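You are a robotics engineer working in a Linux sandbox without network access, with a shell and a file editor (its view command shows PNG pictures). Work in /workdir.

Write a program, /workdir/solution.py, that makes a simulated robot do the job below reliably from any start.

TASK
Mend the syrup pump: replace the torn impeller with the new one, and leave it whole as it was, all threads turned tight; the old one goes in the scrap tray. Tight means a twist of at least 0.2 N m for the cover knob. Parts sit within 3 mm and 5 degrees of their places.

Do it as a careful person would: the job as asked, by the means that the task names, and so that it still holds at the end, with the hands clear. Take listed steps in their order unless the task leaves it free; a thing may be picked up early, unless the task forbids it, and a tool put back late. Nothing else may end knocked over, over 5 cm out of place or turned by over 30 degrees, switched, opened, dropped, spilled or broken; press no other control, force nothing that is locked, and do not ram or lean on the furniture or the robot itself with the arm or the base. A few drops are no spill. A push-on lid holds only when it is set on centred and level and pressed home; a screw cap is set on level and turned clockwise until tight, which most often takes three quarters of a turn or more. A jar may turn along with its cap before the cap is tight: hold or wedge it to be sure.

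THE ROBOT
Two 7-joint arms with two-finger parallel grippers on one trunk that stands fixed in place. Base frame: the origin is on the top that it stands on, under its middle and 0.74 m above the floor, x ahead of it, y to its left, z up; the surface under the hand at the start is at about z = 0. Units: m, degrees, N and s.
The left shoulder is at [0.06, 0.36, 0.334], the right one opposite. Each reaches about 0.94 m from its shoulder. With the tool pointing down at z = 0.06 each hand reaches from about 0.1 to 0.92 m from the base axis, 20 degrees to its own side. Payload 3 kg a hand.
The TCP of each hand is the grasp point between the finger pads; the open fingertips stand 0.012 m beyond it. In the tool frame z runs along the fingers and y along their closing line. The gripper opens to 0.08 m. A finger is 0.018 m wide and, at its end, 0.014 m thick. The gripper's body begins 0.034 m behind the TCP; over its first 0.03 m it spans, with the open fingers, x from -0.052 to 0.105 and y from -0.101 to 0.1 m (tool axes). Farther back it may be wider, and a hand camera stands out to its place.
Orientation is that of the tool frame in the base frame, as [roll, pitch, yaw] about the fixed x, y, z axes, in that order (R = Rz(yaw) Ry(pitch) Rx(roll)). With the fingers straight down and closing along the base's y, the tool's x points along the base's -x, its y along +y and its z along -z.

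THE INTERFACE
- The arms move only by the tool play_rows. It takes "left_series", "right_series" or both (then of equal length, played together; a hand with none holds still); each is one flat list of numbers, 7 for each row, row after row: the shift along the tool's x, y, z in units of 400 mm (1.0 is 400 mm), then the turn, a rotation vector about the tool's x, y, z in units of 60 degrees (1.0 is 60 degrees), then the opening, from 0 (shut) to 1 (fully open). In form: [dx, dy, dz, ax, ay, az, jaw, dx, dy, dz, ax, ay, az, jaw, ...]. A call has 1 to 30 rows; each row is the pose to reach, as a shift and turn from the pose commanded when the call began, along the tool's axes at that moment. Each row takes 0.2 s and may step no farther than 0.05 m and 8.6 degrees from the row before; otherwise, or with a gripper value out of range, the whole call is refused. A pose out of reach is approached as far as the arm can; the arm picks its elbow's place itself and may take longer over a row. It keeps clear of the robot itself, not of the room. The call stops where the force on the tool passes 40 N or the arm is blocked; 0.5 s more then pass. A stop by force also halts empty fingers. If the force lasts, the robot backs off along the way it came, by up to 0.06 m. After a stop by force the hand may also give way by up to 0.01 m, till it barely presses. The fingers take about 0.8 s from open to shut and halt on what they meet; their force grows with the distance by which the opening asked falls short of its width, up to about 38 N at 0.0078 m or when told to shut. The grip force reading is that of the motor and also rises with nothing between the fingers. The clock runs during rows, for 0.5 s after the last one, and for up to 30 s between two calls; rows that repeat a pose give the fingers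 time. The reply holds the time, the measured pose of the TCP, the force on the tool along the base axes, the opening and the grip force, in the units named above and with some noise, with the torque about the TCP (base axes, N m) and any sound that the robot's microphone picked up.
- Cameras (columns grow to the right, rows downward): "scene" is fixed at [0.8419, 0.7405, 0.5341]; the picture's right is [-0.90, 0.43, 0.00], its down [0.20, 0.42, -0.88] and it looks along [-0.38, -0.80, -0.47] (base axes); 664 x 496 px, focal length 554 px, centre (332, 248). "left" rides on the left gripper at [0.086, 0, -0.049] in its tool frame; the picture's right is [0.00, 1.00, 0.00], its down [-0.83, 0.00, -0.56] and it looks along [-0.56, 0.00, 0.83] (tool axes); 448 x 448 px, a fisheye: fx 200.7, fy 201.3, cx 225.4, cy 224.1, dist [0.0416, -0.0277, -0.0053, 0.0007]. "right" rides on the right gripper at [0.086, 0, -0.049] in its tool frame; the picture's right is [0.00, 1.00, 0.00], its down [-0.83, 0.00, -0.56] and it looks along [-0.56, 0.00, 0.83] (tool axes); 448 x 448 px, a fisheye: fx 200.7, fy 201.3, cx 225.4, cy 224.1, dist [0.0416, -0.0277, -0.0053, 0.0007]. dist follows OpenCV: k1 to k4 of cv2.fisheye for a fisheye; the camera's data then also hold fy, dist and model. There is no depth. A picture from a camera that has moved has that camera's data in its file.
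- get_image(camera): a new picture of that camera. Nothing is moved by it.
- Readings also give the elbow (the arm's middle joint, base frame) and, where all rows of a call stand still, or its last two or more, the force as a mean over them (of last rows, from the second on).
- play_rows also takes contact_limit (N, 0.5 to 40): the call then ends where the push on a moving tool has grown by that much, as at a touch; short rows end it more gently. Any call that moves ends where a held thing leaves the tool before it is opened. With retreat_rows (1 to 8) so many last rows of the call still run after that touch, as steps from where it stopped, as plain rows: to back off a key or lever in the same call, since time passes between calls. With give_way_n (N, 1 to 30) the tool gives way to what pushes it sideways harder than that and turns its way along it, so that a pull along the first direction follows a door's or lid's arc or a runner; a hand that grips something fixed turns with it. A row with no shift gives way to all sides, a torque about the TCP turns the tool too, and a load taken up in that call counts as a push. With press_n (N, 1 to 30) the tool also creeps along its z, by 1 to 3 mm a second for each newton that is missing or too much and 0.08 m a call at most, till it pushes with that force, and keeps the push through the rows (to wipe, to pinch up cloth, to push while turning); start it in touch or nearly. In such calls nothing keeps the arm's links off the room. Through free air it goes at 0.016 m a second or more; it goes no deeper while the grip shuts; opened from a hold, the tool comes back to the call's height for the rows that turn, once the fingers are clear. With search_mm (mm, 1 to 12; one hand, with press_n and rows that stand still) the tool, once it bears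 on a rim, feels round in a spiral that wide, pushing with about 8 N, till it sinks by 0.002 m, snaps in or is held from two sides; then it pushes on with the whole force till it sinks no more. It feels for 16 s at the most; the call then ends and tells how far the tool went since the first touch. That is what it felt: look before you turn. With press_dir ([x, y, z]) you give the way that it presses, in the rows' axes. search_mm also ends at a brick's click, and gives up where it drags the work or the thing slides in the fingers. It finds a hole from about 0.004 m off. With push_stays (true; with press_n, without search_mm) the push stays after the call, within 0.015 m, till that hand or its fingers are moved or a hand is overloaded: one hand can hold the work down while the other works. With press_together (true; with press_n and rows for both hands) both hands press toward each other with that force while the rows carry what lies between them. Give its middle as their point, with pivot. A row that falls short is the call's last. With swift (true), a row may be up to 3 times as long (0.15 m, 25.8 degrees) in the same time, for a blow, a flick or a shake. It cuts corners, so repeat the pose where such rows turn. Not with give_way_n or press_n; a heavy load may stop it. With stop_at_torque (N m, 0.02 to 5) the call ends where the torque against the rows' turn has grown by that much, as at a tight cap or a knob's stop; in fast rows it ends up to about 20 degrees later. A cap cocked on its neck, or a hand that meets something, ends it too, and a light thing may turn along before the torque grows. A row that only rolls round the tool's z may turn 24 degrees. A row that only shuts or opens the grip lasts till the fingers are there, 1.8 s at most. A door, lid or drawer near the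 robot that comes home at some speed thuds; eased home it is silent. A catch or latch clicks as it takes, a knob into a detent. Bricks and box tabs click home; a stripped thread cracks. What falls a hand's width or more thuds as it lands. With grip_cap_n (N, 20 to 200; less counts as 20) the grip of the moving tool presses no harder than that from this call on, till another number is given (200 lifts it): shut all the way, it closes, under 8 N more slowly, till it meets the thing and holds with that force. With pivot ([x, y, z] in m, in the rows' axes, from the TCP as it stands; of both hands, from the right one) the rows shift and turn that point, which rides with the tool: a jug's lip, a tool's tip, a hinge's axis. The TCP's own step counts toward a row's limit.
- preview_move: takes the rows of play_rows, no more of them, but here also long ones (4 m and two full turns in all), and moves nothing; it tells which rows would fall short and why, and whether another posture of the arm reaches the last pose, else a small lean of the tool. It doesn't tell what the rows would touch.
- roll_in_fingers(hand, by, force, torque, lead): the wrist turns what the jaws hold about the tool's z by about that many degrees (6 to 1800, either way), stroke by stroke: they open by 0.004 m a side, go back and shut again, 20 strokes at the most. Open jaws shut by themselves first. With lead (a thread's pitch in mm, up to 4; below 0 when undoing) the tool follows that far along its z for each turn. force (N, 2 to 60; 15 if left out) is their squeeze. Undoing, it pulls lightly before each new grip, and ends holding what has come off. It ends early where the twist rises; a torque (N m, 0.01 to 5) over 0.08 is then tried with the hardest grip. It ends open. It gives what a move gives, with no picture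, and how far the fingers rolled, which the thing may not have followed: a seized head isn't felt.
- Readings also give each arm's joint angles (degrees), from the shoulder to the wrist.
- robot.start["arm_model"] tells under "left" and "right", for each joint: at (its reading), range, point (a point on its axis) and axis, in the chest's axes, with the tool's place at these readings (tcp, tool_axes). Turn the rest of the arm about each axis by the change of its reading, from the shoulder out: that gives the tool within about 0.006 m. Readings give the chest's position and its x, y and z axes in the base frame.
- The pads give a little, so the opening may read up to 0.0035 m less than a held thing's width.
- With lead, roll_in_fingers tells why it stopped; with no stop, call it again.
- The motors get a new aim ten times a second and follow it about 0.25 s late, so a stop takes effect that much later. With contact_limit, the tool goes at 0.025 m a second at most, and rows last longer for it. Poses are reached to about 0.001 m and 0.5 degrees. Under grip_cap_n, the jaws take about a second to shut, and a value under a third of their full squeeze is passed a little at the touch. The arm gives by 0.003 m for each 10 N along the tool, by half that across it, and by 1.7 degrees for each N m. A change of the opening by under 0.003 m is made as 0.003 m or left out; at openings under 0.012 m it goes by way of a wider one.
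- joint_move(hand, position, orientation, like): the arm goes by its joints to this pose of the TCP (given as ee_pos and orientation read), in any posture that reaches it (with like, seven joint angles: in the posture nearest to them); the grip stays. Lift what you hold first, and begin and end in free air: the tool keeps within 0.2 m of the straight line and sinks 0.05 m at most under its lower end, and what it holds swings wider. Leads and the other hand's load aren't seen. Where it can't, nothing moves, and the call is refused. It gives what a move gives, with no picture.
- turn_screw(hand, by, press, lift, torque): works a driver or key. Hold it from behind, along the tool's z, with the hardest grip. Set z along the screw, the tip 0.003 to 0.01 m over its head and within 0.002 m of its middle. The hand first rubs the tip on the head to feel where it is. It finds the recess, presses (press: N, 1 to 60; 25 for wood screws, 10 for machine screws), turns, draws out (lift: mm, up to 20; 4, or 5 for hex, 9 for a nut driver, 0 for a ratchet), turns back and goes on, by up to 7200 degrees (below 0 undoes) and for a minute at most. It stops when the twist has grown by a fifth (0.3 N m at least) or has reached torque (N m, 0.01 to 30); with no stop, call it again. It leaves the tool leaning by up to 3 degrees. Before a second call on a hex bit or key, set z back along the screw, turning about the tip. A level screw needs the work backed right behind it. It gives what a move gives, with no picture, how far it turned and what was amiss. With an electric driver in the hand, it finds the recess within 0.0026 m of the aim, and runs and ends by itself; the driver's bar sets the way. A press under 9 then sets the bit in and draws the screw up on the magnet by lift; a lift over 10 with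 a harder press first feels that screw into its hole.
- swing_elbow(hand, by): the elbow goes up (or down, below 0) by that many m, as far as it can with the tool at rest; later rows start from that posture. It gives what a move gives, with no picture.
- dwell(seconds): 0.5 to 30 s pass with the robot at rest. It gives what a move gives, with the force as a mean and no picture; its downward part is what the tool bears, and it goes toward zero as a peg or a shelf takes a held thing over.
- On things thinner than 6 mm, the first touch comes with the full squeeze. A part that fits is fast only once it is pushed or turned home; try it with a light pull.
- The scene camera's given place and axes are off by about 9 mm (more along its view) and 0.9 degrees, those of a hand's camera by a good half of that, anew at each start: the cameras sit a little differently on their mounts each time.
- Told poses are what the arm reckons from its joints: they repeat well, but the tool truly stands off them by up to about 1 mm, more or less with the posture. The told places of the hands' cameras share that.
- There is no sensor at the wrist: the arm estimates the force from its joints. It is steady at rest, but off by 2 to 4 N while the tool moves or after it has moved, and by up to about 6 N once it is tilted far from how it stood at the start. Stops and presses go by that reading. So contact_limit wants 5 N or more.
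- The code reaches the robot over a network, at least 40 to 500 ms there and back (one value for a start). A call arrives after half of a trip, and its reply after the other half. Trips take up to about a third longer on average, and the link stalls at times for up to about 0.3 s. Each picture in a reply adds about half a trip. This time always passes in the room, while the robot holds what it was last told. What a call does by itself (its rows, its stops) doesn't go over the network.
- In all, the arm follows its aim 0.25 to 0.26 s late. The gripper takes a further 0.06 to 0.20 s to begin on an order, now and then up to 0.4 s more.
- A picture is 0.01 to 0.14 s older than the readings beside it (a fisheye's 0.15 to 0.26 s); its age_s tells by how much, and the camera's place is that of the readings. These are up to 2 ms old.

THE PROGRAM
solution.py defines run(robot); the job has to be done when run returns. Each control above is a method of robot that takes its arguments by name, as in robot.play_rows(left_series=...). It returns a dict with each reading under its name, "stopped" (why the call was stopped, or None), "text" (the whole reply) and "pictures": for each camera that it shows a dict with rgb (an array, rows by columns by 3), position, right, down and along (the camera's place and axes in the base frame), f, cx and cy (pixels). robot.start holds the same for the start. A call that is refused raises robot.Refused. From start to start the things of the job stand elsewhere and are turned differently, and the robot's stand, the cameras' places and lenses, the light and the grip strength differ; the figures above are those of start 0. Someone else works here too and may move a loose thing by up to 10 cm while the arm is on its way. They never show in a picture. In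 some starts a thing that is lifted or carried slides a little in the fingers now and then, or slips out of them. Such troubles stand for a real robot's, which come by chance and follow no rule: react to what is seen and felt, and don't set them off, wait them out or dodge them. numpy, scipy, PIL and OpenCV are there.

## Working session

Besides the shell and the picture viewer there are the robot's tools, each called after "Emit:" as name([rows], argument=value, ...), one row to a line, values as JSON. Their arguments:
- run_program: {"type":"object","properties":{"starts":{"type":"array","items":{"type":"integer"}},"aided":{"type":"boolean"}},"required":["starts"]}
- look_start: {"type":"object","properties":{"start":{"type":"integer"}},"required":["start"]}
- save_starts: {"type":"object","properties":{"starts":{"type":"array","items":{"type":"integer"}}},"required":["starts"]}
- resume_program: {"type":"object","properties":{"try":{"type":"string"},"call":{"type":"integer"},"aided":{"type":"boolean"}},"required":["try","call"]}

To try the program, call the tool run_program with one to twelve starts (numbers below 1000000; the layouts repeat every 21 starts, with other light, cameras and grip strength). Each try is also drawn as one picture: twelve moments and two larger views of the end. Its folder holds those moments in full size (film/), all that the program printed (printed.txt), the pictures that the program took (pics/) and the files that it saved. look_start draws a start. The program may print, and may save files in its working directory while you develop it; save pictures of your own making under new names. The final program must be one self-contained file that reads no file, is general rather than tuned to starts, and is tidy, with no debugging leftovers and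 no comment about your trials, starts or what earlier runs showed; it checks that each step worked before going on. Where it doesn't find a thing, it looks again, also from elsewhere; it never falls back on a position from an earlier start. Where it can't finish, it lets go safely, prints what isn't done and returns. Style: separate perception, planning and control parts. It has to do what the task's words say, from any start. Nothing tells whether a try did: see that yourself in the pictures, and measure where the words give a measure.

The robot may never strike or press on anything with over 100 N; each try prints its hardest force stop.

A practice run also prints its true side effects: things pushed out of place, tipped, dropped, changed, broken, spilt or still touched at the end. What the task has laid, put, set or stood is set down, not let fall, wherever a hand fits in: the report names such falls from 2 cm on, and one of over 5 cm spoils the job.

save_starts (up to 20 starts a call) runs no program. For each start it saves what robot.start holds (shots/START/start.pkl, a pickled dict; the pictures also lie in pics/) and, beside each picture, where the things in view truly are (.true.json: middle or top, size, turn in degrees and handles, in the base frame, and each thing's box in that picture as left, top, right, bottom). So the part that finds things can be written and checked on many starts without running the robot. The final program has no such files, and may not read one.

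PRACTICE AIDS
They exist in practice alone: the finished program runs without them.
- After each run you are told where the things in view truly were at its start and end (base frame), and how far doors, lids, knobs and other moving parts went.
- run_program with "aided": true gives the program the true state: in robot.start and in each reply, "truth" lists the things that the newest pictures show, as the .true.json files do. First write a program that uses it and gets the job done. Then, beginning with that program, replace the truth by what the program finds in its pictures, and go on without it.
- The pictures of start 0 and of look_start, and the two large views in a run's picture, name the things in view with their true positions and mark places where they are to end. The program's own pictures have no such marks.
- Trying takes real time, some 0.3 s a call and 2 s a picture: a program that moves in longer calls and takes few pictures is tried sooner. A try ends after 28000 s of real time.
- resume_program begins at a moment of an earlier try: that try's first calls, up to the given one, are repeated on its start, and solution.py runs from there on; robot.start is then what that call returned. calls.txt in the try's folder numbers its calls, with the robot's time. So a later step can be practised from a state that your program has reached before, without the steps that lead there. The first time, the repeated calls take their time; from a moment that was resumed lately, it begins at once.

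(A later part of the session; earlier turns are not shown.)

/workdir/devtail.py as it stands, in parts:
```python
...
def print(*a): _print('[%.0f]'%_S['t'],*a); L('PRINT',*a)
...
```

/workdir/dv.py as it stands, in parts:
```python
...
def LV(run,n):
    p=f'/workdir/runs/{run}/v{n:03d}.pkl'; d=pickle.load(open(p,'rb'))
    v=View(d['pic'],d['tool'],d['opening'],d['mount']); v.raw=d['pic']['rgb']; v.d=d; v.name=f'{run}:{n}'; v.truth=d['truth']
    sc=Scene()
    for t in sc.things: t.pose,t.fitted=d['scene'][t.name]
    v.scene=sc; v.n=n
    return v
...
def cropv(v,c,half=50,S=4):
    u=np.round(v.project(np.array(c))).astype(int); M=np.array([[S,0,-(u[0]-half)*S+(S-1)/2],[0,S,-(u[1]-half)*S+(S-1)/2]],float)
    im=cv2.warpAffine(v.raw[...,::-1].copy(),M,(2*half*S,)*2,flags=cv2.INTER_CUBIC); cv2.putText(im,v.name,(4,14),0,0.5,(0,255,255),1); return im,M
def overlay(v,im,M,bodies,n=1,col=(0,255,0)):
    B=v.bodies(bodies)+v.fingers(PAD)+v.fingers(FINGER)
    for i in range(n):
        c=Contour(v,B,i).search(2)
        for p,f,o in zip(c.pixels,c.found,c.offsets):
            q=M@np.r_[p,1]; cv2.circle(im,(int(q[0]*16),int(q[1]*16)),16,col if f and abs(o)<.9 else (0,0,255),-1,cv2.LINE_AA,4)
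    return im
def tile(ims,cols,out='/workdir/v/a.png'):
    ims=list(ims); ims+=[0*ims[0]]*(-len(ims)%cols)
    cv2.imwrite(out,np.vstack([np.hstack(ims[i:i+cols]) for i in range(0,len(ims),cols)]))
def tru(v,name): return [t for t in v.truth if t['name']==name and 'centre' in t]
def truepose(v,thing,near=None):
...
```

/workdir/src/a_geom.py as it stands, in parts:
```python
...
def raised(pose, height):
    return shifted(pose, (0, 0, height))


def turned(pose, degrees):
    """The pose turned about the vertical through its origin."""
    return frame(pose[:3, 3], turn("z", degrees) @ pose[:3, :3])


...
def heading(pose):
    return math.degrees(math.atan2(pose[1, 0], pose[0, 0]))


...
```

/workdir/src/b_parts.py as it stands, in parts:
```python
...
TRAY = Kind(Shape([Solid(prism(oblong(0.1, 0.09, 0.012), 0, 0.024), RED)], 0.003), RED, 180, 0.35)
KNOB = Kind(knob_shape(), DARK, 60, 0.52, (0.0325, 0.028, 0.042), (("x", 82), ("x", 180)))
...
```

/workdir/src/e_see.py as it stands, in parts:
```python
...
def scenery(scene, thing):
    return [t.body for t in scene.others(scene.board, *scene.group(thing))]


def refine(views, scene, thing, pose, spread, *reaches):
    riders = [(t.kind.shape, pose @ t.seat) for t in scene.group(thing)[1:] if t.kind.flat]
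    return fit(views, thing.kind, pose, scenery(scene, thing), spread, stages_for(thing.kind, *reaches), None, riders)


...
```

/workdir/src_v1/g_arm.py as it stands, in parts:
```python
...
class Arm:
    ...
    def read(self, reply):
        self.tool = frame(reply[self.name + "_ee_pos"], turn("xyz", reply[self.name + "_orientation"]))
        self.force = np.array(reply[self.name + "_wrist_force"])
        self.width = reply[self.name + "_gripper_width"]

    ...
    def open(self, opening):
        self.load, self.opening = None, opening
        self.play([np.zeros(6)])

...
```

```bash
cd /workdir; cat src/f_plan.py src/g_arm.py src/head.py devtail.py
```

```text
# ---------------------------------------------------------------------------
# Planning. A place of a hand is (x, y, z, yaw, tilt): at yaw 0 its camera is
# on the robot's side, and a positive tilt about the closing line lifts it.
# ---------------------------------------------------------------------------

FINGERTIP = 0.012
POINTING_DOWN = np.diag([-1.0, 1.0, -1.0])
PALM = Shape([Solid(block((-0.03, 0.03), (-0.103, 0.103), (-0.034, -0.11)), GREY, "bulk"),
              Solid(block((-0.054, 0.107), (-0.028, 0.028), (-0.034, -0.09)), GREY, "bulk"),
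              Solid(loft((ring(0.055, sides=12), -0.11), (ring(0.08, sides=12), -0.25)), GREY, "bulk")])
JAW = Shape([Solid(np.vstack([block((-0.01, 0.01), (0, 0.015), (FINGERTIP, -0.007)),
                              block((-0.011, 0.011), (0, 0.028), (-0.024, -0.034))]), GREY, "bulk")])


def hand_pose(place):
    return frame(place[:3], turn("z", place[3]) @ POINTING_DOWN @ turn("y", place[4]))


def place_of(pose, near_yaw):
    yaw = near_yaw + wrap(math.degrees(math.atan2(-pose[0, 1], pose[1, 1])) - near_yaw)
    along = (turn("z", yaw) @ POINTING_DOWN).T @ pose[:3, 2]
    return np.r_[pose[:3, 3], yaw, math.degrees(math.atan2(along[0], along[2]))]


def above(place, height):
    return np.asarray(place, float) + (0, 0, height, 0, 0)


def mid_yaw(side, point):
    """The yaw at which an arm's wrist is in the middle of its range."""
    return math.degrees(math.atan2(point[1] - side * 0.36, point[0] - 0.06)) - side * 45


def reachable_yaws(side, point, yaw, period, margin=150):
    middle = mid_yaw(side, point)
    return np.arange(yaw + period * math.ceil((middle - margin - yaw) / period), middle + margin, period)


class Surroundings:
    """What a hand has to keep clear of: the things, the board and the leaflet that leans back behind it."""

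    def __init__(self, scene, *skipped):
        things = scene.others(scene.board, scene.rails, *skipped)
        self.points = np.vstack([apply(t.pose, t.kind.shape.skin) for t in things])
        self.floor = scene.board.pose[2, 3]
        self.back = scene.board.pose[:3, 1] * -np.sign(scene.board.pose[0, 1])
        self.edge = scene.board.pose[:3, 3] @ self.back + 0.18

    def room(self, place, opening):
        """The least distance of the hand from anything, at a place and on the way down to it."""
        tool = hand_pose(place)
        near = self.points[np.linalg.norm(self.points[:, :2] - place[:2], axis=1) < 0.2]
        local = np.vstack([apply(inverse(tool), near - rise * UP) for rise in (0, 0.025, 0.05)] + [UP])
        corners = apply(tool, PALM.corners)
        return min(PALM.distance(local).min(),
                   *(JAW.distance(apply(inverse(f), local)).min() for f in finger_frames(opening)),
                   corners[:, 2].min() - self.floor,
                   0.87 * (self.edge + 0.53 * corners[:, 2] - corners @ self.back).min())

    def free(self, pose, radius):
        return np.linalg.norm(self.points[:, :2] - pose[:2, 3], axis=1).min() > radius


def roomiest(places, side, around, opening):
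    """Of some places, the one with enough room that strains the wrist least, and its room."""
    rooms = [around.room(place, opening) for place in places]
    merits = [min(room, 0.015) * 1e4 - 0.1 * abs(place[3] - mid_yaw(side, place)) - abs(place[4])
              for place, room in zip(places, rooms)]
    best = int(np.argmax(merits))
    return places[best], rooms[best]


def plan_grip(side, scene, thing):
    """Where the hand takes a thing: from straight above, or else leaning away from what is in the way."""
    kind, around = thing.kind, Surroundings(scene, thing)
    point = apply(thing.pose, (0, 0, kind.grip_height))
    yaws = reachable_yaws(side, point, heading(thing.pose), kind.period)
    if thing.soft_turn is not None:
        yaws = yaws[abs(wrap(yaws - heading(thing.pose) - thing.soft_turn, 180)) > 30]
    place, room = roomiest([np.r_[point, yaw, 0] for yaw in yaws], side, around, kind.opening)
    if room < 0.005 and not thing.fitted:
        yaws = reachable_yaws(side, point, heading(thing.pose), 20 if kind.round_grip else kind.period)
        places = [np.r_[point + UP * 0.009 * abs(math.sin(math.radians(tilt))) / 2, yaw, tilt]
                  for yaw in yaws for tilt in (-20, -10, 0, 10, 20, 30, 40)]
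        place, room = roomiest(places, side, around, kind.opening)
    return place if room > 0 or thing.fitted else None


def plan_release(side, scene, thing, grasp, target, period):
    """Where the hand has to be for a held thing to lie at a target, turned by any multiple of the period."""
    first = place_of(target @ inverse(grasp), 0)
    places = [place_of(turned(target, yaw - first[3]) @ inverse(grasp), yaw)
              for yaw in reachable_yaws(side, first, first[3], period)]
    return roomiest(places, side, Surroundings(scene, thing), thing.kind.opening)


def plan_rest(side, scene, thing, grasp, avoided):
    """A place to lay a thing down: flat parts on the rails, small ones on a free part of the board."""
    board, around = scene.board.pose, Surroundings(scene, thing)
    rails = [scene.rails.pose @ upright(x, y, RAIL_TOP) for x, y in RAIL_PLACES]
    flat = thing.kind.period == 180
    wish = rails[0][:2, 3] if flat else scene.pump.pose[:2, 3] + (-0.07, side * 0.15)
    spots = [board @ upright(x, y, 0) for x in np.arange(-0.3, 0.301, 0.02) for y in np.arange(-0.12, 0.121, 0.02)]
    spots = sorted((s for s in spots if min(gap(s, r) for r in rails) > 0.07 + thing.kind.radius),
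                   key=lambda s: np.linalg.norm(s[:2, 3] - wish))
    if flat:
        spots = (rails[::-1] if thing is scene.cover else rails) + spots
    for spot in spots:
        if around.free(spot, max(thing.kind.radius + 0.008, 0.04)) and all(gap(spot, a) > 0.04 for a in avoided):
            place, room = plan_release(side, scene, thing, grasp, spot, 180 if flat else 30)
            if room > 0.012:
                return place
    return None


def cruising_height(scene, load, grasp):
    """How high the hand has to travel for itself and its load to clear everything."""
    top = max(apply(t.pose, t.kind.shape.corners)[:, 2].max() for t in scene.others(load))
    hang = apply(grasp, load.kind.shape.corners)[:, 2].max() if load else 0
    return top + max(hang, FINGERTIP) + 0.014
# ---------------------------------------------------------------------------
# Control
# ---------------------------------------------------------------------------

FULL_GRIP = 200
STIFFNESS = 2200.0
SINKING_PACE = 0.014


class Trouble(Exception):
    """A step did not work out."""


class Arm:
    """One arm with its gripper and camera. aim is the commanded pose and tool the measured one."""

    def __init__(self, robot, name):
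        self.robot, self.name, self.side = robot, name, 1 if name == "left" else -1
        self.load, self.grasp = None, None
        self.read(robot.start)
        self.aim, self.opening = self.tool, self.width
        self.yaw = place_of(self.tool, mid_yaw(self.side, self.tool[:3, 3]))[3]
        picture = robot.start["pictures"][name]
        axes = Rotation.from_matrix(np.c_[picture["right"], picture["down"], picture["along"]]).as_matrix()
        self.mount = inverse(self.tool) @ frame(picture["position"], axes)

    def read(self, reply):
        self.tool = frame(reply[self.name + "_ee_pos"], turn("xyz", reply[self.name + "_orientation"]))
        self.force = np.array(reply[self.name + "_wrist_force"])
        self.width = reply[self.name + "_gripper_width"]

    @property
    def place(self):
        return place_of(self.tool, self.yaw)

    def play(self, steps, **options):
        """Plays steps of (shift, rotation vector) from the aim. Tells whether they all ran."""
        rows = [float(value) for step in steps
                for value in (*np.divide(step[:3], 0.4), *np.divide(step[3:], 60), min(self.opening / 0.08, 1))]
        reply = self.robot.play_rows(**{self.name + "_series": rows}, **options)
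        self.read(reply)
        ended = self.aim @ nudge(steps[-1])
        self.aim = self.tool if reply["stopped"] or "press_n" in options else ended
        self.yaw = place_of(self.aim, mid_yaw(self.side, self.tool[:3, 3]))[3]
        if self.load:
            if self.width < 0.6 * self.load.kind.width:
                thing, self.load = self.load, None
                thing.pose = None
                raise Trouble(f"the {thing.name} slipped out of the fingers")
            self.load.pose = self.tool @ self.grasp
        return not reply["stopped"]

    def move(self, *places, pace=0.035, **options):
        """Goes through places in straight lines, pausing at each. Tells whether it got to the last."""
        if np.linalg.norm(self.tool[:3, 3] - self.aim[:3, 3]) > 0.0012:
            self.aim = self.tool
        last, path = place_of(self.aim, self.yaw), []
        for place in places:
            change = np.asarray(place, float) - last
            count = math.ceil(max(np.linalg.norm(change[:3]) / pace, -change[2] / SINKING_PACE,
                                  np.linalg.norm(change[3:]) / 7.5, 1e-6))
            path += [last + change * min(k / count, 1) for k in range(1, count + 2)]
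            last = path[-1]
        for start in range(0, len(path), 22):
            changes = [inverse(self.aim) @ hand_pose(place) for place in path[start:start + 22]]
            steps = [np.r_[c[:3, 3], Rotation.from_matrix(c[:3, :3]).as_rotvec(degrees=True)] for c in changes]
            if not self.play(steps, **options):
                return False
        return True

    def travel(self, place, height):
        """Goes up to a height, across and down to a place, all through free air."""
        here, place = self.place, np.asarray(place, float)
        way = [above(end, height - end[2]) for end in (here, place) if end[2] < height - 0.002]
        if np.linalg.norm(place[:2] - here[:2]) < 0.012 and abs(place[3:] - here[3:]).max() < 12:
            way = []
        for _ in range(2):
            if not self.move(*way, place, pace=0.02 if self.load else 0.035):
                raise Trouble(f"the {self.name} hand was stopped on its way")
            miss = self.place - place
            if np.linalg.norm(miss[:3]) < 0.002 and abs(miss[3:]).max() < 2:
                return
            way = []
        raise Trouble(f"the {self.name} hand could not reach its place")

    def rise(self, height, pace=0.01, **options):
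        """Shifts the aim straight up or down, which also works while the hand is in touch."""
        count = math.ceil(abs(height) / pace)
        shift = self.aim[:3, :3].T @ UP * height
        return self.play([np.r_[shift * min(k / count, 1), 0, 0, 0] for k in range(1, count + 2)], **options)

    def roll(self, degrees, rise=0.0, **options):
        """Turns the upright hand anticlockwise, seen from above."""
        count = math.ceil(abs(degrees) / 23)
        return self.play([np.array([0, 0, -rise, 0, 0, -degrees]) * k / count for k in range(1, count + 1)], **options)

    def ease(self):
        """Takes back what the hand still presses with."""
        if self.force[2] > 5:
            self.rise((self.force[2] - 2) / STIFFNESS)

    def shut(self, force=FULL_GRIP):
        self.opening = 0.0
        self.play([np.zeros(6)], grip_cap_n=force)

    def open(self, opening):
        self.load, self.opening = None, opening
        self.play([np.zeros(6)])

    def take(self, thing):
        """Notes that the shut fingers hold a thing, which they have centred between them."""
        self.load, self.grasp = thing, inverse(self.tool) @ thing.pose
        middle = apply(self.grasp, (0, 0, thing.kind.grip_height))
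        self.grasp = shifted(self.grasp, (0, -middle[1], 0))
        thing.fitted = False

    def look(self):
        picture = self.robot.get_image(camera=self.name)["pictures"][self.name]
        return View(picture, self.tool, self.width, self.mount)
"""Mends the syrup pump: takes it apart, scraps the torn impeller, fits the new one and closes it again."""

import functools
import math

import cv2
import numpy as np
from scipy.spatial import ConvexHull
from scipy.spatial.transform import Rotation




# ---- development logging ----
import pickle, traceback, time as _time
_log=open('log.txt','w'); _S={'t':0,'n':0,'calls':0,'truth':None}
def L(*a): _log.write(' '.join(str(x) for x in a)+'\n'); _log.flush()
def P5(p): return '(%.1f %.1f %.1f y%.1f t%.1f)'%(p[0]*1e3,p[1]*1e3,p[2]*1e3,p[3],p[4])
def PP(T): return 'None' if T is None else '(%.1f %.1f %.1f y%.1f l%.1f)'%(*(T[:3,3]*1e3),heading(T),lean(T))
_print=print
def print(*a): _print('[%.0f]'%_S['t'],*a); L('PRINT',*a)
class _Robot:
    def __init__(s,r): s.r=r; s.start=r.start; s.Refused=r.Refused
    def play_rows(s,**k):
        r=s.r.play_rows(**k); h='left' if 'left_series' in k else 'right'; _S['t']=r['time']; _S['calls']+=1
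        ex=[l for l in r['text'].split('\n') if any(w in l for w in('sound','reach','heard','thud','click','crack'))]
        L('  #%d %.1f %s rows%d'%(_S['calls'],r['time'],h[0],len(k[h+'_series'])//7),{a:b for a,b in k.items() if 'series' not in a} or '',P5(place_of(frame(r[h+'_ee_pos'],turn('xyz',r[h+'_orientation'])),90 if h=='right' else -90)),'F',r[h+'_wrist_force'],'Tz',r[h+'_ft_torque'][2],'w',r[h+'_gripper_width'],r[h+'_grip_force'],r['stopped'] or '',' '.join(ex)[:200])
        return r
    def get_image(s,**k):
        r=s.r.get_image(**k); _S['calls']+=1; _S['pic']=r['pictures'][k['camera']]; _S['truth']=r.get('truth'); return r
    def __getattr__(s,n): return getattr(s.r,n)
_look=Arm.look
def _l(s):
    v=_look(s); _S['n']+=1; v.n=_S['n']
    pickle.dump({'pic':_S['pic'],'tool':v.tool,'opening':v.opening,'mount':v.mount,'truth':_S['truth'],'load':s.load and s.load.name,'grasp':s.grasp,'scene':{t.name:(t.pose,t.fitted) for t in _S['job'].scene.things}},open('v%03d.pkl'%_S['n'],'wb'))
    L('  #%d LOOK v%03d'%(_S['calls'],_S['n']),*(['HELD',s.load.name,_tr(s.load,s.tool@s.grasp),'tooltilt %.1f'%s.place[4]] if s.load else [])); return v
Arm.look=_l
def _tr(thing,pose):
    n={'cover':'pump cover','pump':'syrup pump'}.get(thing.name,'cover knob' if 'knob' in thing.name else thing.name)
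    c=[t for t in _S['truth'] or [] if t['name']==n and 'centre' in t]
    if not c: return ''
    m=apply(pose,(0,0,c[0]['size'][2]/2 if pose is None else {'syrup pump':.054}.get(n,thing.kind.middle[2]))); t=min(c,key=lambda t:np.linalg.norm(t['centre']-m))
    return 'ERR %s yaw %.1f truetilt %s'%(((m-t['centre'])*1e3).round(1).tolist(),wrap(heading(pose)-t['yaw']-(30 if thing.kind.period==60 else 0),thing.kind.period),t.get('tilt'))
def _wrapfind(name):
    f=globals()[name]
    def g(view,scene,thing,*a):
        t0=_time.process_time(); s=f(view,scene,thing,*a)
        L('    ',name,'v%03d'%view.n,thing.name,*(('e%.2f c%.2f s%.2f'%(s.edges,s.colour,s.seen),PP(s.pose),_tr(thing,s.pose)) if s else ('NONE',)),'%.1fs'%(_time.process_time()-t0),*(['change',((inverse(view.tool)@s.pose)[:3,3]*1e3-a[0][:3,3]*1e3).round(1),'lean %.1f'%lean(frame(rotation=POINTING_DOWN)@inverse(view.tool)@s.pose)] if s and name=='find_in_hand' else []))
        return s
    globals()[name]=g
for _n in [n for n in list(globals()) if n.startswith('find_') and n not in('find_board','find_rails')]: _wrapfind(_n)
def _wrapm(name):
    f=getattr(Job,name)
    def g(s,*a,**k):
        L(name.upper(),*[x.name for x in a if hasattr(x,'name')]); r=f(s,*a,**k)
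        if name=='survey': L('   surveyed',{t.name:PP(t.pose) for t in s.scene.things if not t.fitted})
        return r
    setattr(Job,name,g)
for _n in ('survey','fetch','lay_down','scrap','slide_on','press_in','screw_on','tighten','recover','stand_up'):
    if hasattr(Job,_n): _wrapm(_n)
_init=Job.__init__
def _i(s,r): _init(s,r); _S['job']=s
Job.__init__=_i
_run=run
def run(robot):
    try: _run(_Robot(robot))
    except Exception: L(traceback.format_exc()); _print(traceback.format_exc()[-900:])
```

```bash
cd /workdir; cat src/h_job.py
```

```text
# ---------------------------------------------------------------------------
# The job
# ---------------------------------------------------------------------------

ATTEMPTS = 6
HOVER = 0.04
TIGHTENING_GRIP = 26
LOOKOUTS = ((0.58, 0.0), (0.58, 0.2), (0.48, -0.1), (0.68, 0.1))


def squashed(arm, thing):
    """Whether the jaws press a rubber hub out of round."""
    return thing.kind.round_grip and arm.width < thing.kind.width - 0.002


class Job:
    def __init__(self, robot):
        self.scene = Scene()
        self.left, self.right = Arm(robot, "left"), Arm(robot, "right")
        self.to_do = []

    # Getting about and looking

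    def travel(self, arm, place):
        height = cruising_height(self.scene, arm.load, arm.grasp) if self.scene.pump.pose is not None else 0.25
        arm.travel(place, height)

    def park(self, arm):
        self.travel(arm, (0.48, arm.side * 0.38, 0.32, 0, 0))

    def views_around(self, arm):
        """Pictures of the work from one lookout after the other."""
        for x, y in LOOKOUTS:
            self.travel(arm, (x, arm.side * (y + 0.02), 0.3, 0, 15))
            yield arm.look()

    def survey(self, arm):
        """Finds the pump and its board, and how the arm's camera sits on its mount."""
        scene = self.scene
        arm.opening = 0.08
        for overview in self.views_around(arm):
            known = scene.pump.pose
            sighting = find_anywhere(overview, scene, scene.pump)
            if not sighting:
                continue
            yaw = heading(sighting.pose)
            yaw += 180 * round(((90 if known is None else heading(known)) - yaw) / 180)
            scene.set_pump(upright(*sighting.pose[:2, 3], BOARD_TOP, yaw))
            scene.board.pose = find_board(overview, scene)
            if scene.board.pose is None:
                continue
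            calibrate([overview], scene, coarse((TEAL, GREY), 12, 8, 4), False)
            views, arm.mount, arm.opening = [overview], overview.mount, 0.044
            x, y = scene.pump.pose[:2, 3]
            for ahead, yaw, tilt in ((0.02, 0, 20), (0, -180 * arm.side, 0), (0, -90 * arm.side, 0)):
                self.travel(arm, (x + ahead, y, 0.18, yaw, tilt))
                views.append(arm.look())
            calibrate(views, scene, coarse((TEAL, GREY), 16, 10, 6, 4), False)
            if calibrate(views, scene, FINE) > 0.65:
                arm.mount = overview.mount
                scene.rails.pose = find_rails(overview, scene)
                for thing in (scene.tray, scene.new):
                    sighting = find_anywhere(overview, scene, thing)
                    thing.pose = sighting.pose if sighting else thing.pose
                return
        raise Trouble("the pump was not found")

    def note(self, thing, pose):
        """Keeps a thing's new pose, with the turn that its symmetry allows nearest to the old one."""
        if thing.pose is not None:
            change = heading(thing.pose) - heading(pose)
            pose = turned(pose, change - wrap(change, thing.kind.period))
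        if thing is self.scene.pump:
            self.scene.set_pump(pose)
        else:
            thing.pose = pose

    def locate(self, arm, thing, view):
        """Finds a loose thing in the picture, or else from elsewhere. Tells whether it was where expected."""
        scene, before = self.scene, thing.pose
        sighting = before is not None and find_near(view, scene, thing)
        near = bool(sighting)
        sighting = sighting or find_anywhere(view, scene, thing)
        if not sighting:
            sighting = next(filter(None, (find_anywhere(v, scene, thing) for v in self.views_around(arm))), None)
        if not sighting:
            raise Trouble(f"the {thing.name} was not found")
        self.note(thing, sighting.pose)
        return near and gap(before, thing.pose) < 0.01

    def inspect_seat(self, arm, thing):
        """Looks at a thing on the pump from above it. Gives how far it stands over its seat, or None."""
        scene = self.scene
        view = arm.look()
        if not self.locate(arm, scene.pump, view):
            raise Trouble("the pump has moved")
        sighting = find_on_seat(view, scene, thing)
        if not sighting:
            return None
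        seat = scene.pump.pose @ thing.seat
        rise = sighting.pose[2, 3] - seat[2, 3]
        thing.pose = upright(*seat[:2, 3], seat[2, 3] + max(rise, 0), heading(sighting.pose))
        return rise

    # Taking things

    def grip_place(self, arm, thing):
        place = plan_grip(arm.side, self.scene, thing)
        if place is None:
            thing.pose = None
            raise Trouble(f"there is no room for the hand at the {thing.name}")
        return place

    def approach(self, arm, thing):
        """Hovers over a thing till it is seen there, and gives the place from which to grip it."""
        arm.opening = thing.kind.opening
        for _ in range(5):
            if thing.pose is None:
                self.locate(arm, thing, arm.look())
            self.travel(arm, above(self.grip_place(arm, thing), HOVER))
            if thing.fitted:
                thing.fitted = self.inspect_seat(arm, thing) is not None
                if not thing.fitted:
                    thing.pose = None
                    continue
            elif not self.locate(arm, thing, arm.look()):
                continue
            place = self.grip_place(arm, thing)
            self.travel(arm, above(place, HOVER))
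            return place
        raise Trouble(f"the {thing.name} was not seen from close by")

    def grip(self, arm, thing, place, force=FULL_GRIP):
        """Lowers the open hand to a place and shuts it on a thing."""
        if not arm.move(above(place, 0.012), place, pace=0.008, contact_limit=14):
            raise Trouble(f"the fingers met something on the way to the {thing.name}")
        self.shut_on(arm, thing, force)

    def shut_on(self, arm, thing, force=FULL_GRIP):
        arm.shut(force)
        if not -0.0055 < arm.width - thing.kind.width < 0.004:
            raise Trouble(f"the fingers did not get hold of the {thing.name}")

    def fetch(self, arm, thing):
        """Takes a thing up, from the pump or from wherever it lies."""
        place = self.approach(arm, thing)
        if thing.fitted and thing.kind is KNOB:
            self.unscrew(arm, thing, place)
            lift = 0.012
        else:
            self.grip(arm, thing, place)
            if squashed(arm, thing):
                thing.soft_turn = place[3] - heading(thing.pose)
                if not place[4]:
                    arm.open(thing.kind.opening)
                    arm.rise(HOVER, pace=0.02)
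                    self.grip(arm, thing, self.approach(arm, thing))
            if thing is self.scene.old and thing.fitted:
                self.scene.new.seat = turned(thing.seat, heading(thing.pose) - heading(self.scene.pump.pose @ thing.seat))
            lift = 0.045 if thing.fitted else 0.015
            arm.take(thing)
        if not arm.rise(lift, pace=0.004):
            raise Trouble(f"the {thing.name} did not come up")

    def unscrew(self, arm, knob, place):
        """Undoes a knob stroke by stroke till it follows a light pull."""
        yaws = reachable_yaws(arm.side, place, place[3], 60, 158)
        span = yaws[-1] - yaws[0]
        place = np.r_[place[:3], yaws[0], 0]
        self.travel(arm, above(place, HOVER))
        self.grip(arm, knob, place)
        for _ in range(math.ceil(9 * 360 / span)):
            arm.roll(span, PITCH * span / 360)
            height = arm.tool[2, 3]
            arm.rise(0.003)
            if arm.tool[2, 3] - height > 0.0018:
                self.take_knob(arm, knob)
                return
            arm.rise(-0.003)
            arm.open(KNOB.opening)
            arm.roll(-span)
            self.shut_on(arm, knob)
        raise Trouble(f"the {knob.name} does not come off")

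    def take_knob(self, arm, knob):
        knob.pose = upright(*knob.pose[:2, 3], arm.tool[2, 3] - KNOB.grip_height, arm.place[3])
        arm.take(knob)

    # Putting things down

    def check_grasp(self, arm, view):
        """Measures how the load sits in the fingers. Tells whether the picture showed that clearly."""
        sighting = not squashed(arm, arm.load) and find_in_hand(view, self.scene, arm.load, arm.grasp)
        if not sighting or sighting.score < 0.55:
            return False
        arm.grasp = inverse(view.tool) @ sighting.pose
        arm.load.pose = sighting.pose
        return True

    def lower(self, arm, place, pace=0.004):
        """Lowers the load till it bears or the place is reached, and gives how much is missing."""
        arm.move(above(place, -0.0006), pace=pace, contact_limit=9)
        arm.ease()
        return arm.tool[2, 3] - place[2]

    def release(self, arm):
        arm.open(arm.load.kind.opening)
        arm.rise(HOVER, pace=0.02)

    def lay_down(self, arm, thing):
        """Sets the load down on the board."""
        avoided = []
        for _ in range(3):
            place = plan_rest(arm.side, self.scene, thing, arm.grasp, avoided)
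            if place is None:
                break
            spot = hand_pose(place) @ arm.grasp
            self.travel(arm, above(place, 0.02))
            self.check_grasp(arm, arm.look())
            place = place_of(spot @ inverse(arm.grasp), place[3])
            self.travel(arm, above(place, 0.012))
            if self.lower(arm, place) < 0.004:
                thing.pose = upright(*thing.pose[:2, 3], spot[2, 3], heading(thing.pose))
                self.release(arm)
                return
            avoided.append(spot)
        raise Trouble(f"there is no place to lay the {thing.name} down")

    def scrap(self, arm, thing):
        """Sets the load down in the scrap tray."""
        scene = self.scene
        if scene.tray.pose is None:
            self.locate(arm, scene.tray, arm.look())
        for _ in range(4):
            target = raised(scene.tray.pose, TRAY_FLOOR)
            place, _ = plan_release(arm.side, scene, thing, arm.grasp, target, 30)
            self.travel(arm, above(place, 0.05))
            if self.locate(arm, scene.tray, arm.look()):
                place[:2] += scene.tray.pose[:2, 3] - target[:2, 3]
                self.travel(arm, above(place, 0.025))
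                if self.lower(arm, above(place, -0.002)) < 0.012:
                    thing.pose = upright(*thing.pose[:2, 3], target[2, 3], heading(thing.pose))
                    self.release(arm)
                    return
        raise Trouble("the torn impeller could not be set into the tray")

    # Fitting things to the pump

    def line_up(self, arm, thing, clearance, choose):
        """Holds the load right over its seat, and gives the hand's place with it seated."""
        scene = self.scene
        for _ in range(4):
            place = choose()
            self.travel(arm, above(place, clearance))
            view = arm.look()
            in_place = self.locate(arm, scene.pump, view)
            if not in_place:
                continue
            seen = self.check_grasp(arm, view)
            middle = apply(arm.grasp, (0, 0, thing.kind.grip_height))
            if not seen or lean(frame(rotation=POINTING_DOWN) @ arm.grasp) > 3 or np.linalg.norm(middle) > 0.0035:
                self.lay_down(arm, thing)
                raise Trouble(f"the {thing.name} had shifted in the fingers")
            better = choose(place[3])
            if np.linalg.norm(better[:3] - place[:3]) < 0.002 and abs(better[3:] - place[3:]).max() < 3:
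                self.travel(arm, above(better, clearance - 0.004))
                return better
        raise Trouble(f"the {thing.name} could not be lined up")

    def seated_place(self, arm, thing, near_yaw=None):
        """The hand's place with the load on its seat: the roomiest one, or that nearest to a yaw."""
        seat, period = self.scene.pump.pose @ thing.seat, thing.kind.period
        if near_yaw is None:
            return plan_release(arm.side, self.scene, thing, arm.grasp, seat, period)[0]
        change = near_yaw - place_of(seat @ inverse(arm.grasp), near_yaw)[3]
        return place_of(turned(seat, change - wrap(change, period)) @ inverse(arm.grasp), near_yaw)

    def let_go_on_seat(self, arm, thing):
        """Releases the load on the pump, and gives how far it is then seen over its seat."""
        thing.fitted = True
        self.release(arm)
        rise = self.inspect_seat(arm, thing)
        if rise is None:
            thing.fitted, thing.pose = False, None
            raise Trouble(f"the {thing.name} is not on its seat")
        return rise

    def slide_on(self, arm, thing):
        """Lowers the plate or the cover over both studs."""
        clearance = STUD_TOP - thing.seat[2, 3] + 0.009
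        for _ in range(3):
            place = self.line_up(arm, thing, clearance, functools.partial(self.seated_place, arm, thing))
            if self.lower(arm, place, 0.003) < 0.005:
                if self.let_go_on_seat(arm, thing) > 0.0015:
                    raise Trouble(f"the {thing.name} does not lie flat")
                return
            arm.rise(clearance, pace=0.005)
        self.lay_down(arm, thing)
        raise Trouble(f"the {thing.name} does not go over the studs")

    def press_in(self, arm, thing):
        """Sets the new impeller on its shaft and presses it home."""
        if abs(arm.place[4]) > 3 or squashed(arm, thing):
            self.lay_down(arm, thing)
            self.fetch(arm, thing)
        place = self.line_up(arm, thing, 0.044, functools.partial(self.seated_place, arm, thing))
        self.lower(arm, place, 0.003)
        for force in (30, 35):
            arm.move(above(place, -0.018), pace=0.0022, contact_limit=force)
            arm.ease()
            missing = arm.tool[2, 3] - place[2]
            if missing < 0.001:
                break
        if missing > 0.006:
            arm.rise(0.045, pace=0.004)
            self.lay_down(arm, thing)
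            raise Trouble("the new impeller does not go onto the shaft")
        if self.let_go_on_seat(arm, thing) > 0.0012:
            raise Trouble("the new impeller is not home")

    def screw_on(self, arm, knob):
        """Starts a knob on its stud, runs it down and tightens it."""
        def choose(near_yaw=None):
            seat = self.scene.pump.pose @ knob.seat
            place = np.r_[seat[:3, 3], mid_yaw(arm.side, seat[:3, 3]) + 150, 0]
            place[:3] -= hand_pose(place)[:3, :3] @ arm.grasp[:3, 3]
            return place

        seated = self.line_up(arm, knob, STUD_TOP - knob.seat[2, 3] + 0.009, choose)
        if self.lower(arm, above(seated, 0.004), 0.002) > 0.0035:
            arm.rise(0.015)
            raise Trouble(f"the {knob.name} missed its stud")
        arm.roll(-300, press_n=5)
        height = arm.tool[2, 3]
        arm.ease()
        arm.rise(0.004)
        if arm.tool[2, 3] - height > 0.002:
            raise Trouble(f"the {knob.name} did not take the thread")
        knob.fitted = True
        arm.open(KNOB.opening)
        arm.move(np.r_[seated[:2], height, arm.place[3], 0])
        while height > seated[2] + 0.0012:
            arm.roll(300)
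            self.shut_on(arm, knob, TIGHTENING_GRIP)
            arm.roll(-300, -PITCH * 300 / 360)
            arm.open(KNOB.opening)
            height -= PITCH * 300 / 360
        arm.rise(HOVER, pace=0.02)
        self.tighten(arm, knob)

    def tighten(self, arm, knob):
        """Turns a knob with a measured grip till it is seen to stay behind the fingers."""
        before = None
        for _ in range(10):
            rise = self.inspect_seat(arm, knob)
            if rise is None:
                raise Trouble(f"the {knob.name} is not on its stud")
            yaw = heading(knob.pose)
            if before is not None and abs(wrap(yaw - before, 60)) < 10:
                if rise > 0.0015:
                    raise Trouble(f"the {knob.name} jams before it is down")
                return
            point = apply(knob.pose, (0, 0, KNOB.grip_height))
            place = np.r_[point, reachable_yaws(arm.side, point, yaw, 60, 158)[-1], 0]
            self.travel(arm, above(place, HOVER))
            self.grip(arm, knob, place, TIGHTENING_GRIP)
            arm.roll(-210, -min(max(rise, 0), PITCH / 2))
            arm.open(KNOB.opening)
            arm.rise(HOVER, pace=0.02)
            before = yaw
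        raise Trouble(f"the {knob.name} does not get tight")

    # The whole job

    def transfer(self, arm, thing, deliver):
        """Fetches a thing and delivers it, beginning again when something goes wrong."""
        for attempt in range(ATTEMPTS):
            try:
                if arm.load is not thing:
                    self.fetch(arm, thing)
                deliver(arm, thing)
                return
            except Trouble as trouble:
                print(f"{trouble}; trying again" if attempt < ATTEMPTS - 1 else trouble)
                self.recover(arm, thing)
        raise Trouble(f"gave up on the {thing.name}")

    def recover(self, arm, thing):
        if not arm.load:
            arm.open(max(arm.width, thing.kind.opening))
        arm.rise(0.03)

    def mend(self):
        scene, left, right = self.scene, self.left, self.right
        shell = scene.knobs + [scene.cover, scene.plate]
        steps = [(right, thing, self.lay_down, f"taking off the {thing.name}") for thing in shell]
        steps += [(left, scene.old, self.scrap, "scrapping the torn impeller"),
                  (left, scene.new, self.press_in, "fitting the new impeller")]
        steps += [(right, thing, self.screw_on if thing.kind is KNOB else self.slide_on,
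                   f"putting back the {thing.name}") for thing in shell[::-1]]
        self.to_do = [words for *_, words in steps]
        working, surveyed = None, []
        for arm, thing, deliver, words in steps:
            if arm is not working:
                self.park(left if arm is right else right)
                working = arm
            if arm not in surveyed:
                self.survey(arm)
                surveyed.append(arm)
            self.transfer(arm, thing, deliver)
            self.to_do.remove(words)

    def finish(self):
        """Sets down whatever is still held and takes the hands away."""
        for arm in (self.right, self.left):
            try:
                if arm.load:
                    self.lay_down(arm, arm.load)
                self.park(arm)
            except Trouble as trouble:
                print(trouble)


def run(robot):
    job = Job(robot)
    try:
        job.mend()
    except (Trouble, robot.Refused) as trouble:
        print(trouble)
    job.finish()
    print("Not done: " + ", ".join(job.to_do) if job.to_do else "The pump is mended.")
```

```bash
cd /workdir; cat t4.py dv.py lg.sh; ls runs | tr '\n' ' '
```

```text
# replay all single-view finds of logged runs with the present code
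exec(open('/workdir/dv.py').read())
import re,collections,multiprocessing as mp
cv2.setNumThreads(1)
def job(run):
    out=[]
    for l in open(f'runs/{run}/log.txt'):
        m=re.match(r'\s+(find_\w+) v(\d+) (.*?) (e\d|NONE)',l)
        if not m or (len(sys.argv)>2 and not re.search(sys.argv[2],l)): continue
        f,n,name=m[1],int(m[2]),m[3]; f={'find_anywhere':'find_standing'}.get(f,f)
        if f=='find_lost': continue
        v=LV(run,n); sc=v.scene; th=[t for t in sc.things if t.name==name][0]
        if f=='find_standing' and name not in('pump','scrap tray','new impeller'): continue
        if f!='find_standing' and th.pose is None: continue
        t0=time.process_time()
        s=globals()[f](v,sc,th,*([v.d['grasp']] if f=='find_in_hand' else [])); dt=time.process_time()-t0
        tp=truepose(v,th,s.pose) if s else None
        e=(apply(s.pose,th.kind.middle)-apply(tp,th.kind.middle))*1e3 if tp is not None else np.full(3,np.nan)
        out.append((f,name.replace('left ','').replace('right ',''),run,n,s.score if s else 0,e,wrap(heading(s.pose)-heading(tp),th.kind.period) if tp is not None else np.nan,dt))
    return out
if __name__=='__main__':
    runs=[r[5:] for r in sorted(glob.glob('runs/'+sys.argv[1]))]
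    R=[x for o in mp.Pool(os.cpu_count()).map(job,runs,1) for x in o]
    G=collections.defaultdict(list)
    for r in R: G[r[:2]].append(r)
    for k,a in sorted(G.items()):
        sc=np.array([r[4] for r in a]); e=np.array([np.abs(r[5]).max() for r in a]); y=np.abs([r[6] for r in a])
        print('%-14s %-14s n%3d score %.2f %.2f %.2f err %.1f %.1f yaw %.1f t%.1f'%(*k,len(a),*np.percentile(sc,[0,10,50]),*np.nanpercentile(e,[90,100]),np.nanmax(y),np.mean([r[7] for r in a])),[(r[2][-9:],r[3],round(r[4],2),r[5].round(1).tolist()) for r in a if r[4]==0 or np.abs(r[5]).max()>2.6][:4])
# dev helpers for runs made with devtail
import pickle,glob,os,sys,time
exec(open('/workdir/src/head.py').read())
for f in sorted(glob.glob('/workdir/src/[a-f]_*.py')): exec(compile(open(f).read(),f,'exec'))
np.set_printoptions(precision=2,suppress=True,linewidth=170)
def LV(run,n):
    p=f'/workdir/runs/{run}/v{n:03d}.pkl'; d=pickle.load(open(p,'rb'))
    v=View(d['pic'],d['tool'],d['opening'],d['mount']); v.raw=d['pic']['rgb']; v.d=d; v.name=f'{run}:{n}'; v.truth=d['truth']
    sc=Scene()
    for t in sc.things: t.pose,t.fitted=d['scene'][t.name]
    v.scene=sc; v.n=n
    return v
def orthov(v,c,z,half=0.03,N=400,yaw=0):
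    g=np.linspace(half,-half,N); X,Y=np.meshgrid(g,g,indexing='ij')
    P=np.stack([X,Y,0*X],-1)@turn('z',yaw).T+(c[0],c[1],z)
    im=cv2.remap(v.raw[...,::-1].copy(),*v.project(P).astype(np.float32).transpose(2,0,1),cv2.INTER_CUBIC)
    cv2.putText(im,v.name,(4,14),0,0.5,(0,255,255),1); return im
def cropv(v,c,half=50,S=4):
    u=np.round(v.project(np.array(c))).astype(int); M=np.array([[S,0,-(u[0]-half)*S+(S-1)/2],[0,S,-(u[1]-half)*S+(S-1)/2]],float)
    im=cv2.warpAffine(v.raw[...,::-1].copy(),M,(2*half*S,)*2,flags=cv2.INTER_CUBIC); cv2.putText(im,v.name,(4,14),0,0.5,(0,255,255),1); return im,M
def overlay(v,im,M,bodies,n=1,col=(0,255,0)):
    B=v.bodies(bodies)+v.fingers(PAD)+v.fingers(FINGER)
    for i in range(n):
        c=Contour(v,B,i).search(2)
        for p,f,o in zip(c.pixels,c.found,c.offsets):
            q=M@np.r_[p,1]; cv2.circle(im,(int(q[0]*16),int(q[1]*16)),16,col if f and abs(o)<.9 else (0,0,255),-1,cv2.LINE_AA,4)
    return im
def tile(ims,cols,out='/workdir/v/a.png'):
    ims=list(ims); ims+=[0*ims[0]]*(-len(ims)%cols)
    cv2.imwrite(out,np.vstack([np.hstack(ims[i:i+cols]) for i in range(0,len(ims),cols)]))
def tru(v,name): return [t for t in v.truth if t['name']==name and 'centre' in t]
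def truepose(v,thing,near=None):
    n={'cover':'pump cover','pump':'syrup pump'}.get(thing.name,'cover knob' if 'knob' in thing.name else thing.name)
    c=tru(v,n) if v.truth else []
    if not c: return None
    near=thing.pose if near is None else near
    t=min(c,key=lambda t:np.linalg.norm(t['centre']-near[:3,3])) if near is not None else c[0]
    h={'syrup pump':.054}.get(n,thing.kind.middle[2])
    return upright(t['centre'][0],t['centre'][1],t['centre'][2]-h,t['yaw']+(30 if thing.kind.period==60 else 0))
#!/bin/bash
# lg.sh run start pattern before after
grep -v "LOOK v[0-9]*$" runs/$1_start$2/log.txt | sed 's/stopped in row [0-9]* ([a-z]* hand): the force on the tool/STOP/; s/changed by as much as was asked/touch/; s/; the commanded pose is now the measured one//; s/(the readings are from after the stop)//; s/Tz [-0-9.]* //; s/rows[0-9]* //; s/contact_limit/cl/; s/grip_cap_n/cap/; s/truetilt/tt/; s/^ *//' | grep -m${6:-1} -B$4 -A$5 -E "$3" | cut -c1-190
003_start0 004_start0 005_start0 006_start0 007_start0 008_start0 009_start0 010_start0 011_start1 011_start13 011_start14 011_start16 011_start2 011_start5 011_start6 011_start8 012_start0 012_start1 013_start0 013_start1 014_start17 014_start18 014_start3 014_start9 015_start11 015_start12 015_start18 015_start20 015_start31 015_start46 015_start61 015_start7 015_start8 015_start9 
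```

```bash
cd /workdir; cat > /tmp/a.py <<'E'
exec(open('/workdir/dv.py').read())
ims=[]
for run,n in (('015_start20',32),('015_start61',7)):
    v=LV(run,n); sc=v.scene
    for k in sc.knobs:
        if k.pose is None: print(k.name,None); continue
        tp=truepose(v,k); seat=sc.pump.pose@k.seat
        print(run,n,k.name,k.fitted,(k.pose[:3,3]*1e3).round(1),heading(k.pose),'true',(tp[:3,3]*1e3).round(1),heading(tp))
        if not k.fitted: continue
        for rise in (0,0.003,0.006):
            o=[]
            for yaw in (0,15,30,45):
                s=refine([v],sc,k,raised(turned(seat,yaw),rise),(0.0003,0.0003,0.003,0.3,0.3,10),5,3); o.append('%.2f/%.2f/%.2f z%.1f y%.0f'%(s.edges,s.colour,s.seen,s.pose[2,3]*1e3,heading(s.pose)%60))
            print('   ',o)
        im,M=cropv(v,k.pose[:3,3]+(0,0,.02),50,4); ims.append(overlay(v,im,M,[(KNOB.shape,tp)]+scenery(sc,k)))
tile(ims,len(ims))
E
python3 /tmp/a.py; grep -E "v032|v007" runs/015_start20/log.txt runs/015_start61/log.txt | cut -c1-200
```

```text
015_start20 32 right knob False [ 454.6 -120.2    8. ] 89.74716447982777 true [ 455. -119.    8.] -89.99999999999999
015_start20 32 left knob True [523.3  67.2 109. ] 118.04013133916257 true [523.  67. 108.] 148.0
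    ['0.31/1.00/1.00 z107.9 y4', '0.39/1.00/1.00 z107.9 y16', '0.42/1.00/1.00 z108.4 y28', '0.32/1.00/1.00 z108.1 y42']
    ['0.20/1.00/1.00 z110.2 y3', '0.36/1.00/1.00 z108.6 y16', '0.42/1.00/1.00 z108.7 y29', '0.24/1.00/1.00 z110.2 y42']
    ['0.21/1.00/1.00 z113.0 y4', '0.22/1.00/1.00 z114.1 y14', '0.16/1.00/1.00 z113.9 y29', '0.12/1.00/1.00 z114.1 y45']
015_start61 7 right knob False [ 403.  -189.2    8.2] 59.67048383024416 true [ 403. -189.    8.] -119.99999999999999
015_start61 7 left knob True [475.8  16.2 108.2] 119.59044586175713 true [475.  16. 108.] 119.99999999999999
    ['0.50/1.00/1.00 z108.8 y60', '0.42/1.00/1.00 z108.3 y10', '0.35/1.00/1.00 z107.4 y33', '0.42/1.00/1.00 z108.9 y50']
    ['0.49/1.00/1.00 z109.0 y1', '0.40/1.00/1.00 z110.1 y12', '0.31/1.00/1.00 z110.7 y30', '0.42/1.00/1.00 z109.3 y49']
    ['0.16/1.00/1.00 z113.7 y59', '0.23/1.00/1.00 z113.6 y17', '0.26/1.00/1.00 z112.7 y32', '0.29/1.00/1.00 z113.6 y46']
runs/015_start20/log.txt:  #83 LOOK v007
runs/015_start20/log.txt:     find_near v007 pump e0.87 c1.00 s0.98 (524.5 19.8 8.0 y89.6 l0.0) ERR [-0.5, -0.2, 0.0] yaw -0.4 truetilt 0 0.3s
runs/015_start20/log.txt:     find_on_seat v007 left knob e0.76 c1.00 s1.00 (524.9 65.8 108.0 y123.5 l0.0) ERR [-0.1, -0.2, -0.0] yaw 3.5 truetilt 0 0.2s
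runs/015_start20/log.txt:  #276 LOOK v032
runs/015_start20/log.txt:     find_near v032 pump e0.84 c1.00 s0.97 (522.6 21.9 8.1 y89.9 l0.0) ERR [-1.4, 0.9, 0.1] yaw -0.1 truetilt 0 0.3s
runs/015_start20/log.txt:     find_on_seat v032 left knob e0.63 c1.00 s1.00 (522.7 67.9 108.7 y148.6 l0.0) ERR [-0.3, 0.9, 0.7] yaw 0.6 truetilt 0 0.2s
runs/015_start61/log.txt:  #82 LOOK v007
runs/015_start61/log.txt:     find_near v007 pump e0.87 c1.00 s0.98 (474.4 -30.0 8.2 y89.6 l0.0) ERR [-0.6, -0.0, 0.2] yaw -0.4 truetilt 0 0.3s
runs/015_start61/log.txt:     find_on_seat v007 left knob e0.82 c1.00 s1.00 (474.7 16.0 108.4 y120.1 l0.0) ERR [-0.3, 0.0, 0.4] yaw 0.1 truetilt 0 0.2s
runs/015_start61/log.txt:  #255 LOOK v032 HELD left knob ERR [-0.8, -0.3, -0.3] yaw 0.5 truetilt 0 tooltilt 0.1
runs/015_start61/log.txt:     find_near v032 pump e0.82 c1.00 s0.63 (474.2 -29.9 8.0 y89.8 l0.0) ERR [-0.8, 0.1, 0.0] yaw -0.2 truetilt 0 0.3s
runs/015_start61/log.txt:     find_in_hand v032 left knob e0.75 c1.00 s0.87 (474.3 16.7 125.1 y-123.1 l0.3) ERR [-0.8, -0.3, 0.1] yaw -0.1 truetilt 0 0.0s change [ 0.1  0.1 -0.3] lean 0.3
```

```bash
cd /workdir; grep -h "find_near.*scrap tray" runs/015_*/log.txt | cut -c1-140 | head -20; cat > /tmp/a.py <<'E'
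exec(open('/workdir/dv.py').read())
import re
V=[]
for run in sorted(glob.glob('runs/01[45]_*')):
    for l in open(run+'/log.txt'):
        m=re.match(r'\s+(find_\w+) v(\d+) scrap tray',l)
        if m:
            v=LV(run[5:],int(m[2]))
            if v.truth and tru(v,'scrap tray') and (run,m[2]) not in [(a,b) for a,b,_ in V]: V.append((run,m[2],v))
print(len(V),tru(V[0][2],'scrap tray'))
ims=[]
for run,n,v in V[1:30:5]:
    tp=truepose(v,v.scene.tray); im,M=cropv(v,tp[:3,3],100,2); ims.append(overlay(v,im,M,[(TRAY.shape,tp)]))
tile(ims,3)
E
python3 /tmp/a.py
```

```text
     find_near v018 scrap tray e0.51 c1.00 s0.88 (534.7 249.2 8.4 y90.0 l0.0) ERR [-0.3, -0.8, 0.4] yaw 0.0 truetilt 0 0.1s
     find_near v018 scrap tray e0.59 c1.00 s0.86 (534.7 248.3 8.0 y90.0 l0.0) ERR [-0.3, -1.7, -0.0] yaw 0.0 truetilt 0 0.1s
     find_near v018 scrap tray e0.48 c1.00 s0.86 (533.3 297.6 8.1 y89.4 l0.0) ERR [-1.7, -2.4, 0.1] yaw -0.6 truetilt 0 0.1s
     find_near v020 scrap tray NONE 0.1s
     find_near v021 scrap tray e0.50 c1.00 s0.87 (539.0 303.9 7.7 y179.7 l0.0) ERR [4.0, 3.9, -0.3] yaw 89.7 truetilt 0 0.1s
     find_near v018 scrap tray NONE 0.1s
     find_near v019 scrap tray e0.50 c1.00 s0.86 (535.0 298.9 8.1 y-90.0 l0.0) ERR [-0.0, -1.1, 0.1] yaw 0.0 truetilt 0 0.1s
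     find_near v018 scrap tray e0.53 c1.00 s0.87 (484.6 248.4 8.0 y90.2 l0.0) ERR [-0.4, -1.6, 0.0] yaw 0.2 truetilt 0 0.1s
     find_near v018 scrap tray e0.53 c1.00 s0.86 (483.9 248.1 7.5 y89.9 l0.0) ERR [-1.1, -1.9, -0.5] yaw -0.1 truetilt 0 0.1s
     find_near v018 scrap tray e0.58 c1.00 s0.86 (480.3 264.8 8.0 y94.5 l0.0) ERR [0.3, -1.2, -0.0] yaw -0.5 truetilt 0 0.1s
40 [{'name': 'scrap tray', 'centre': [0.535, 0.3, 0.02], 'size': [0.1, 0.09, 0.024], 'yaw': 90.0, 'tilt': 0, 'foot_top_z': [0.008, 0.032]}]
```

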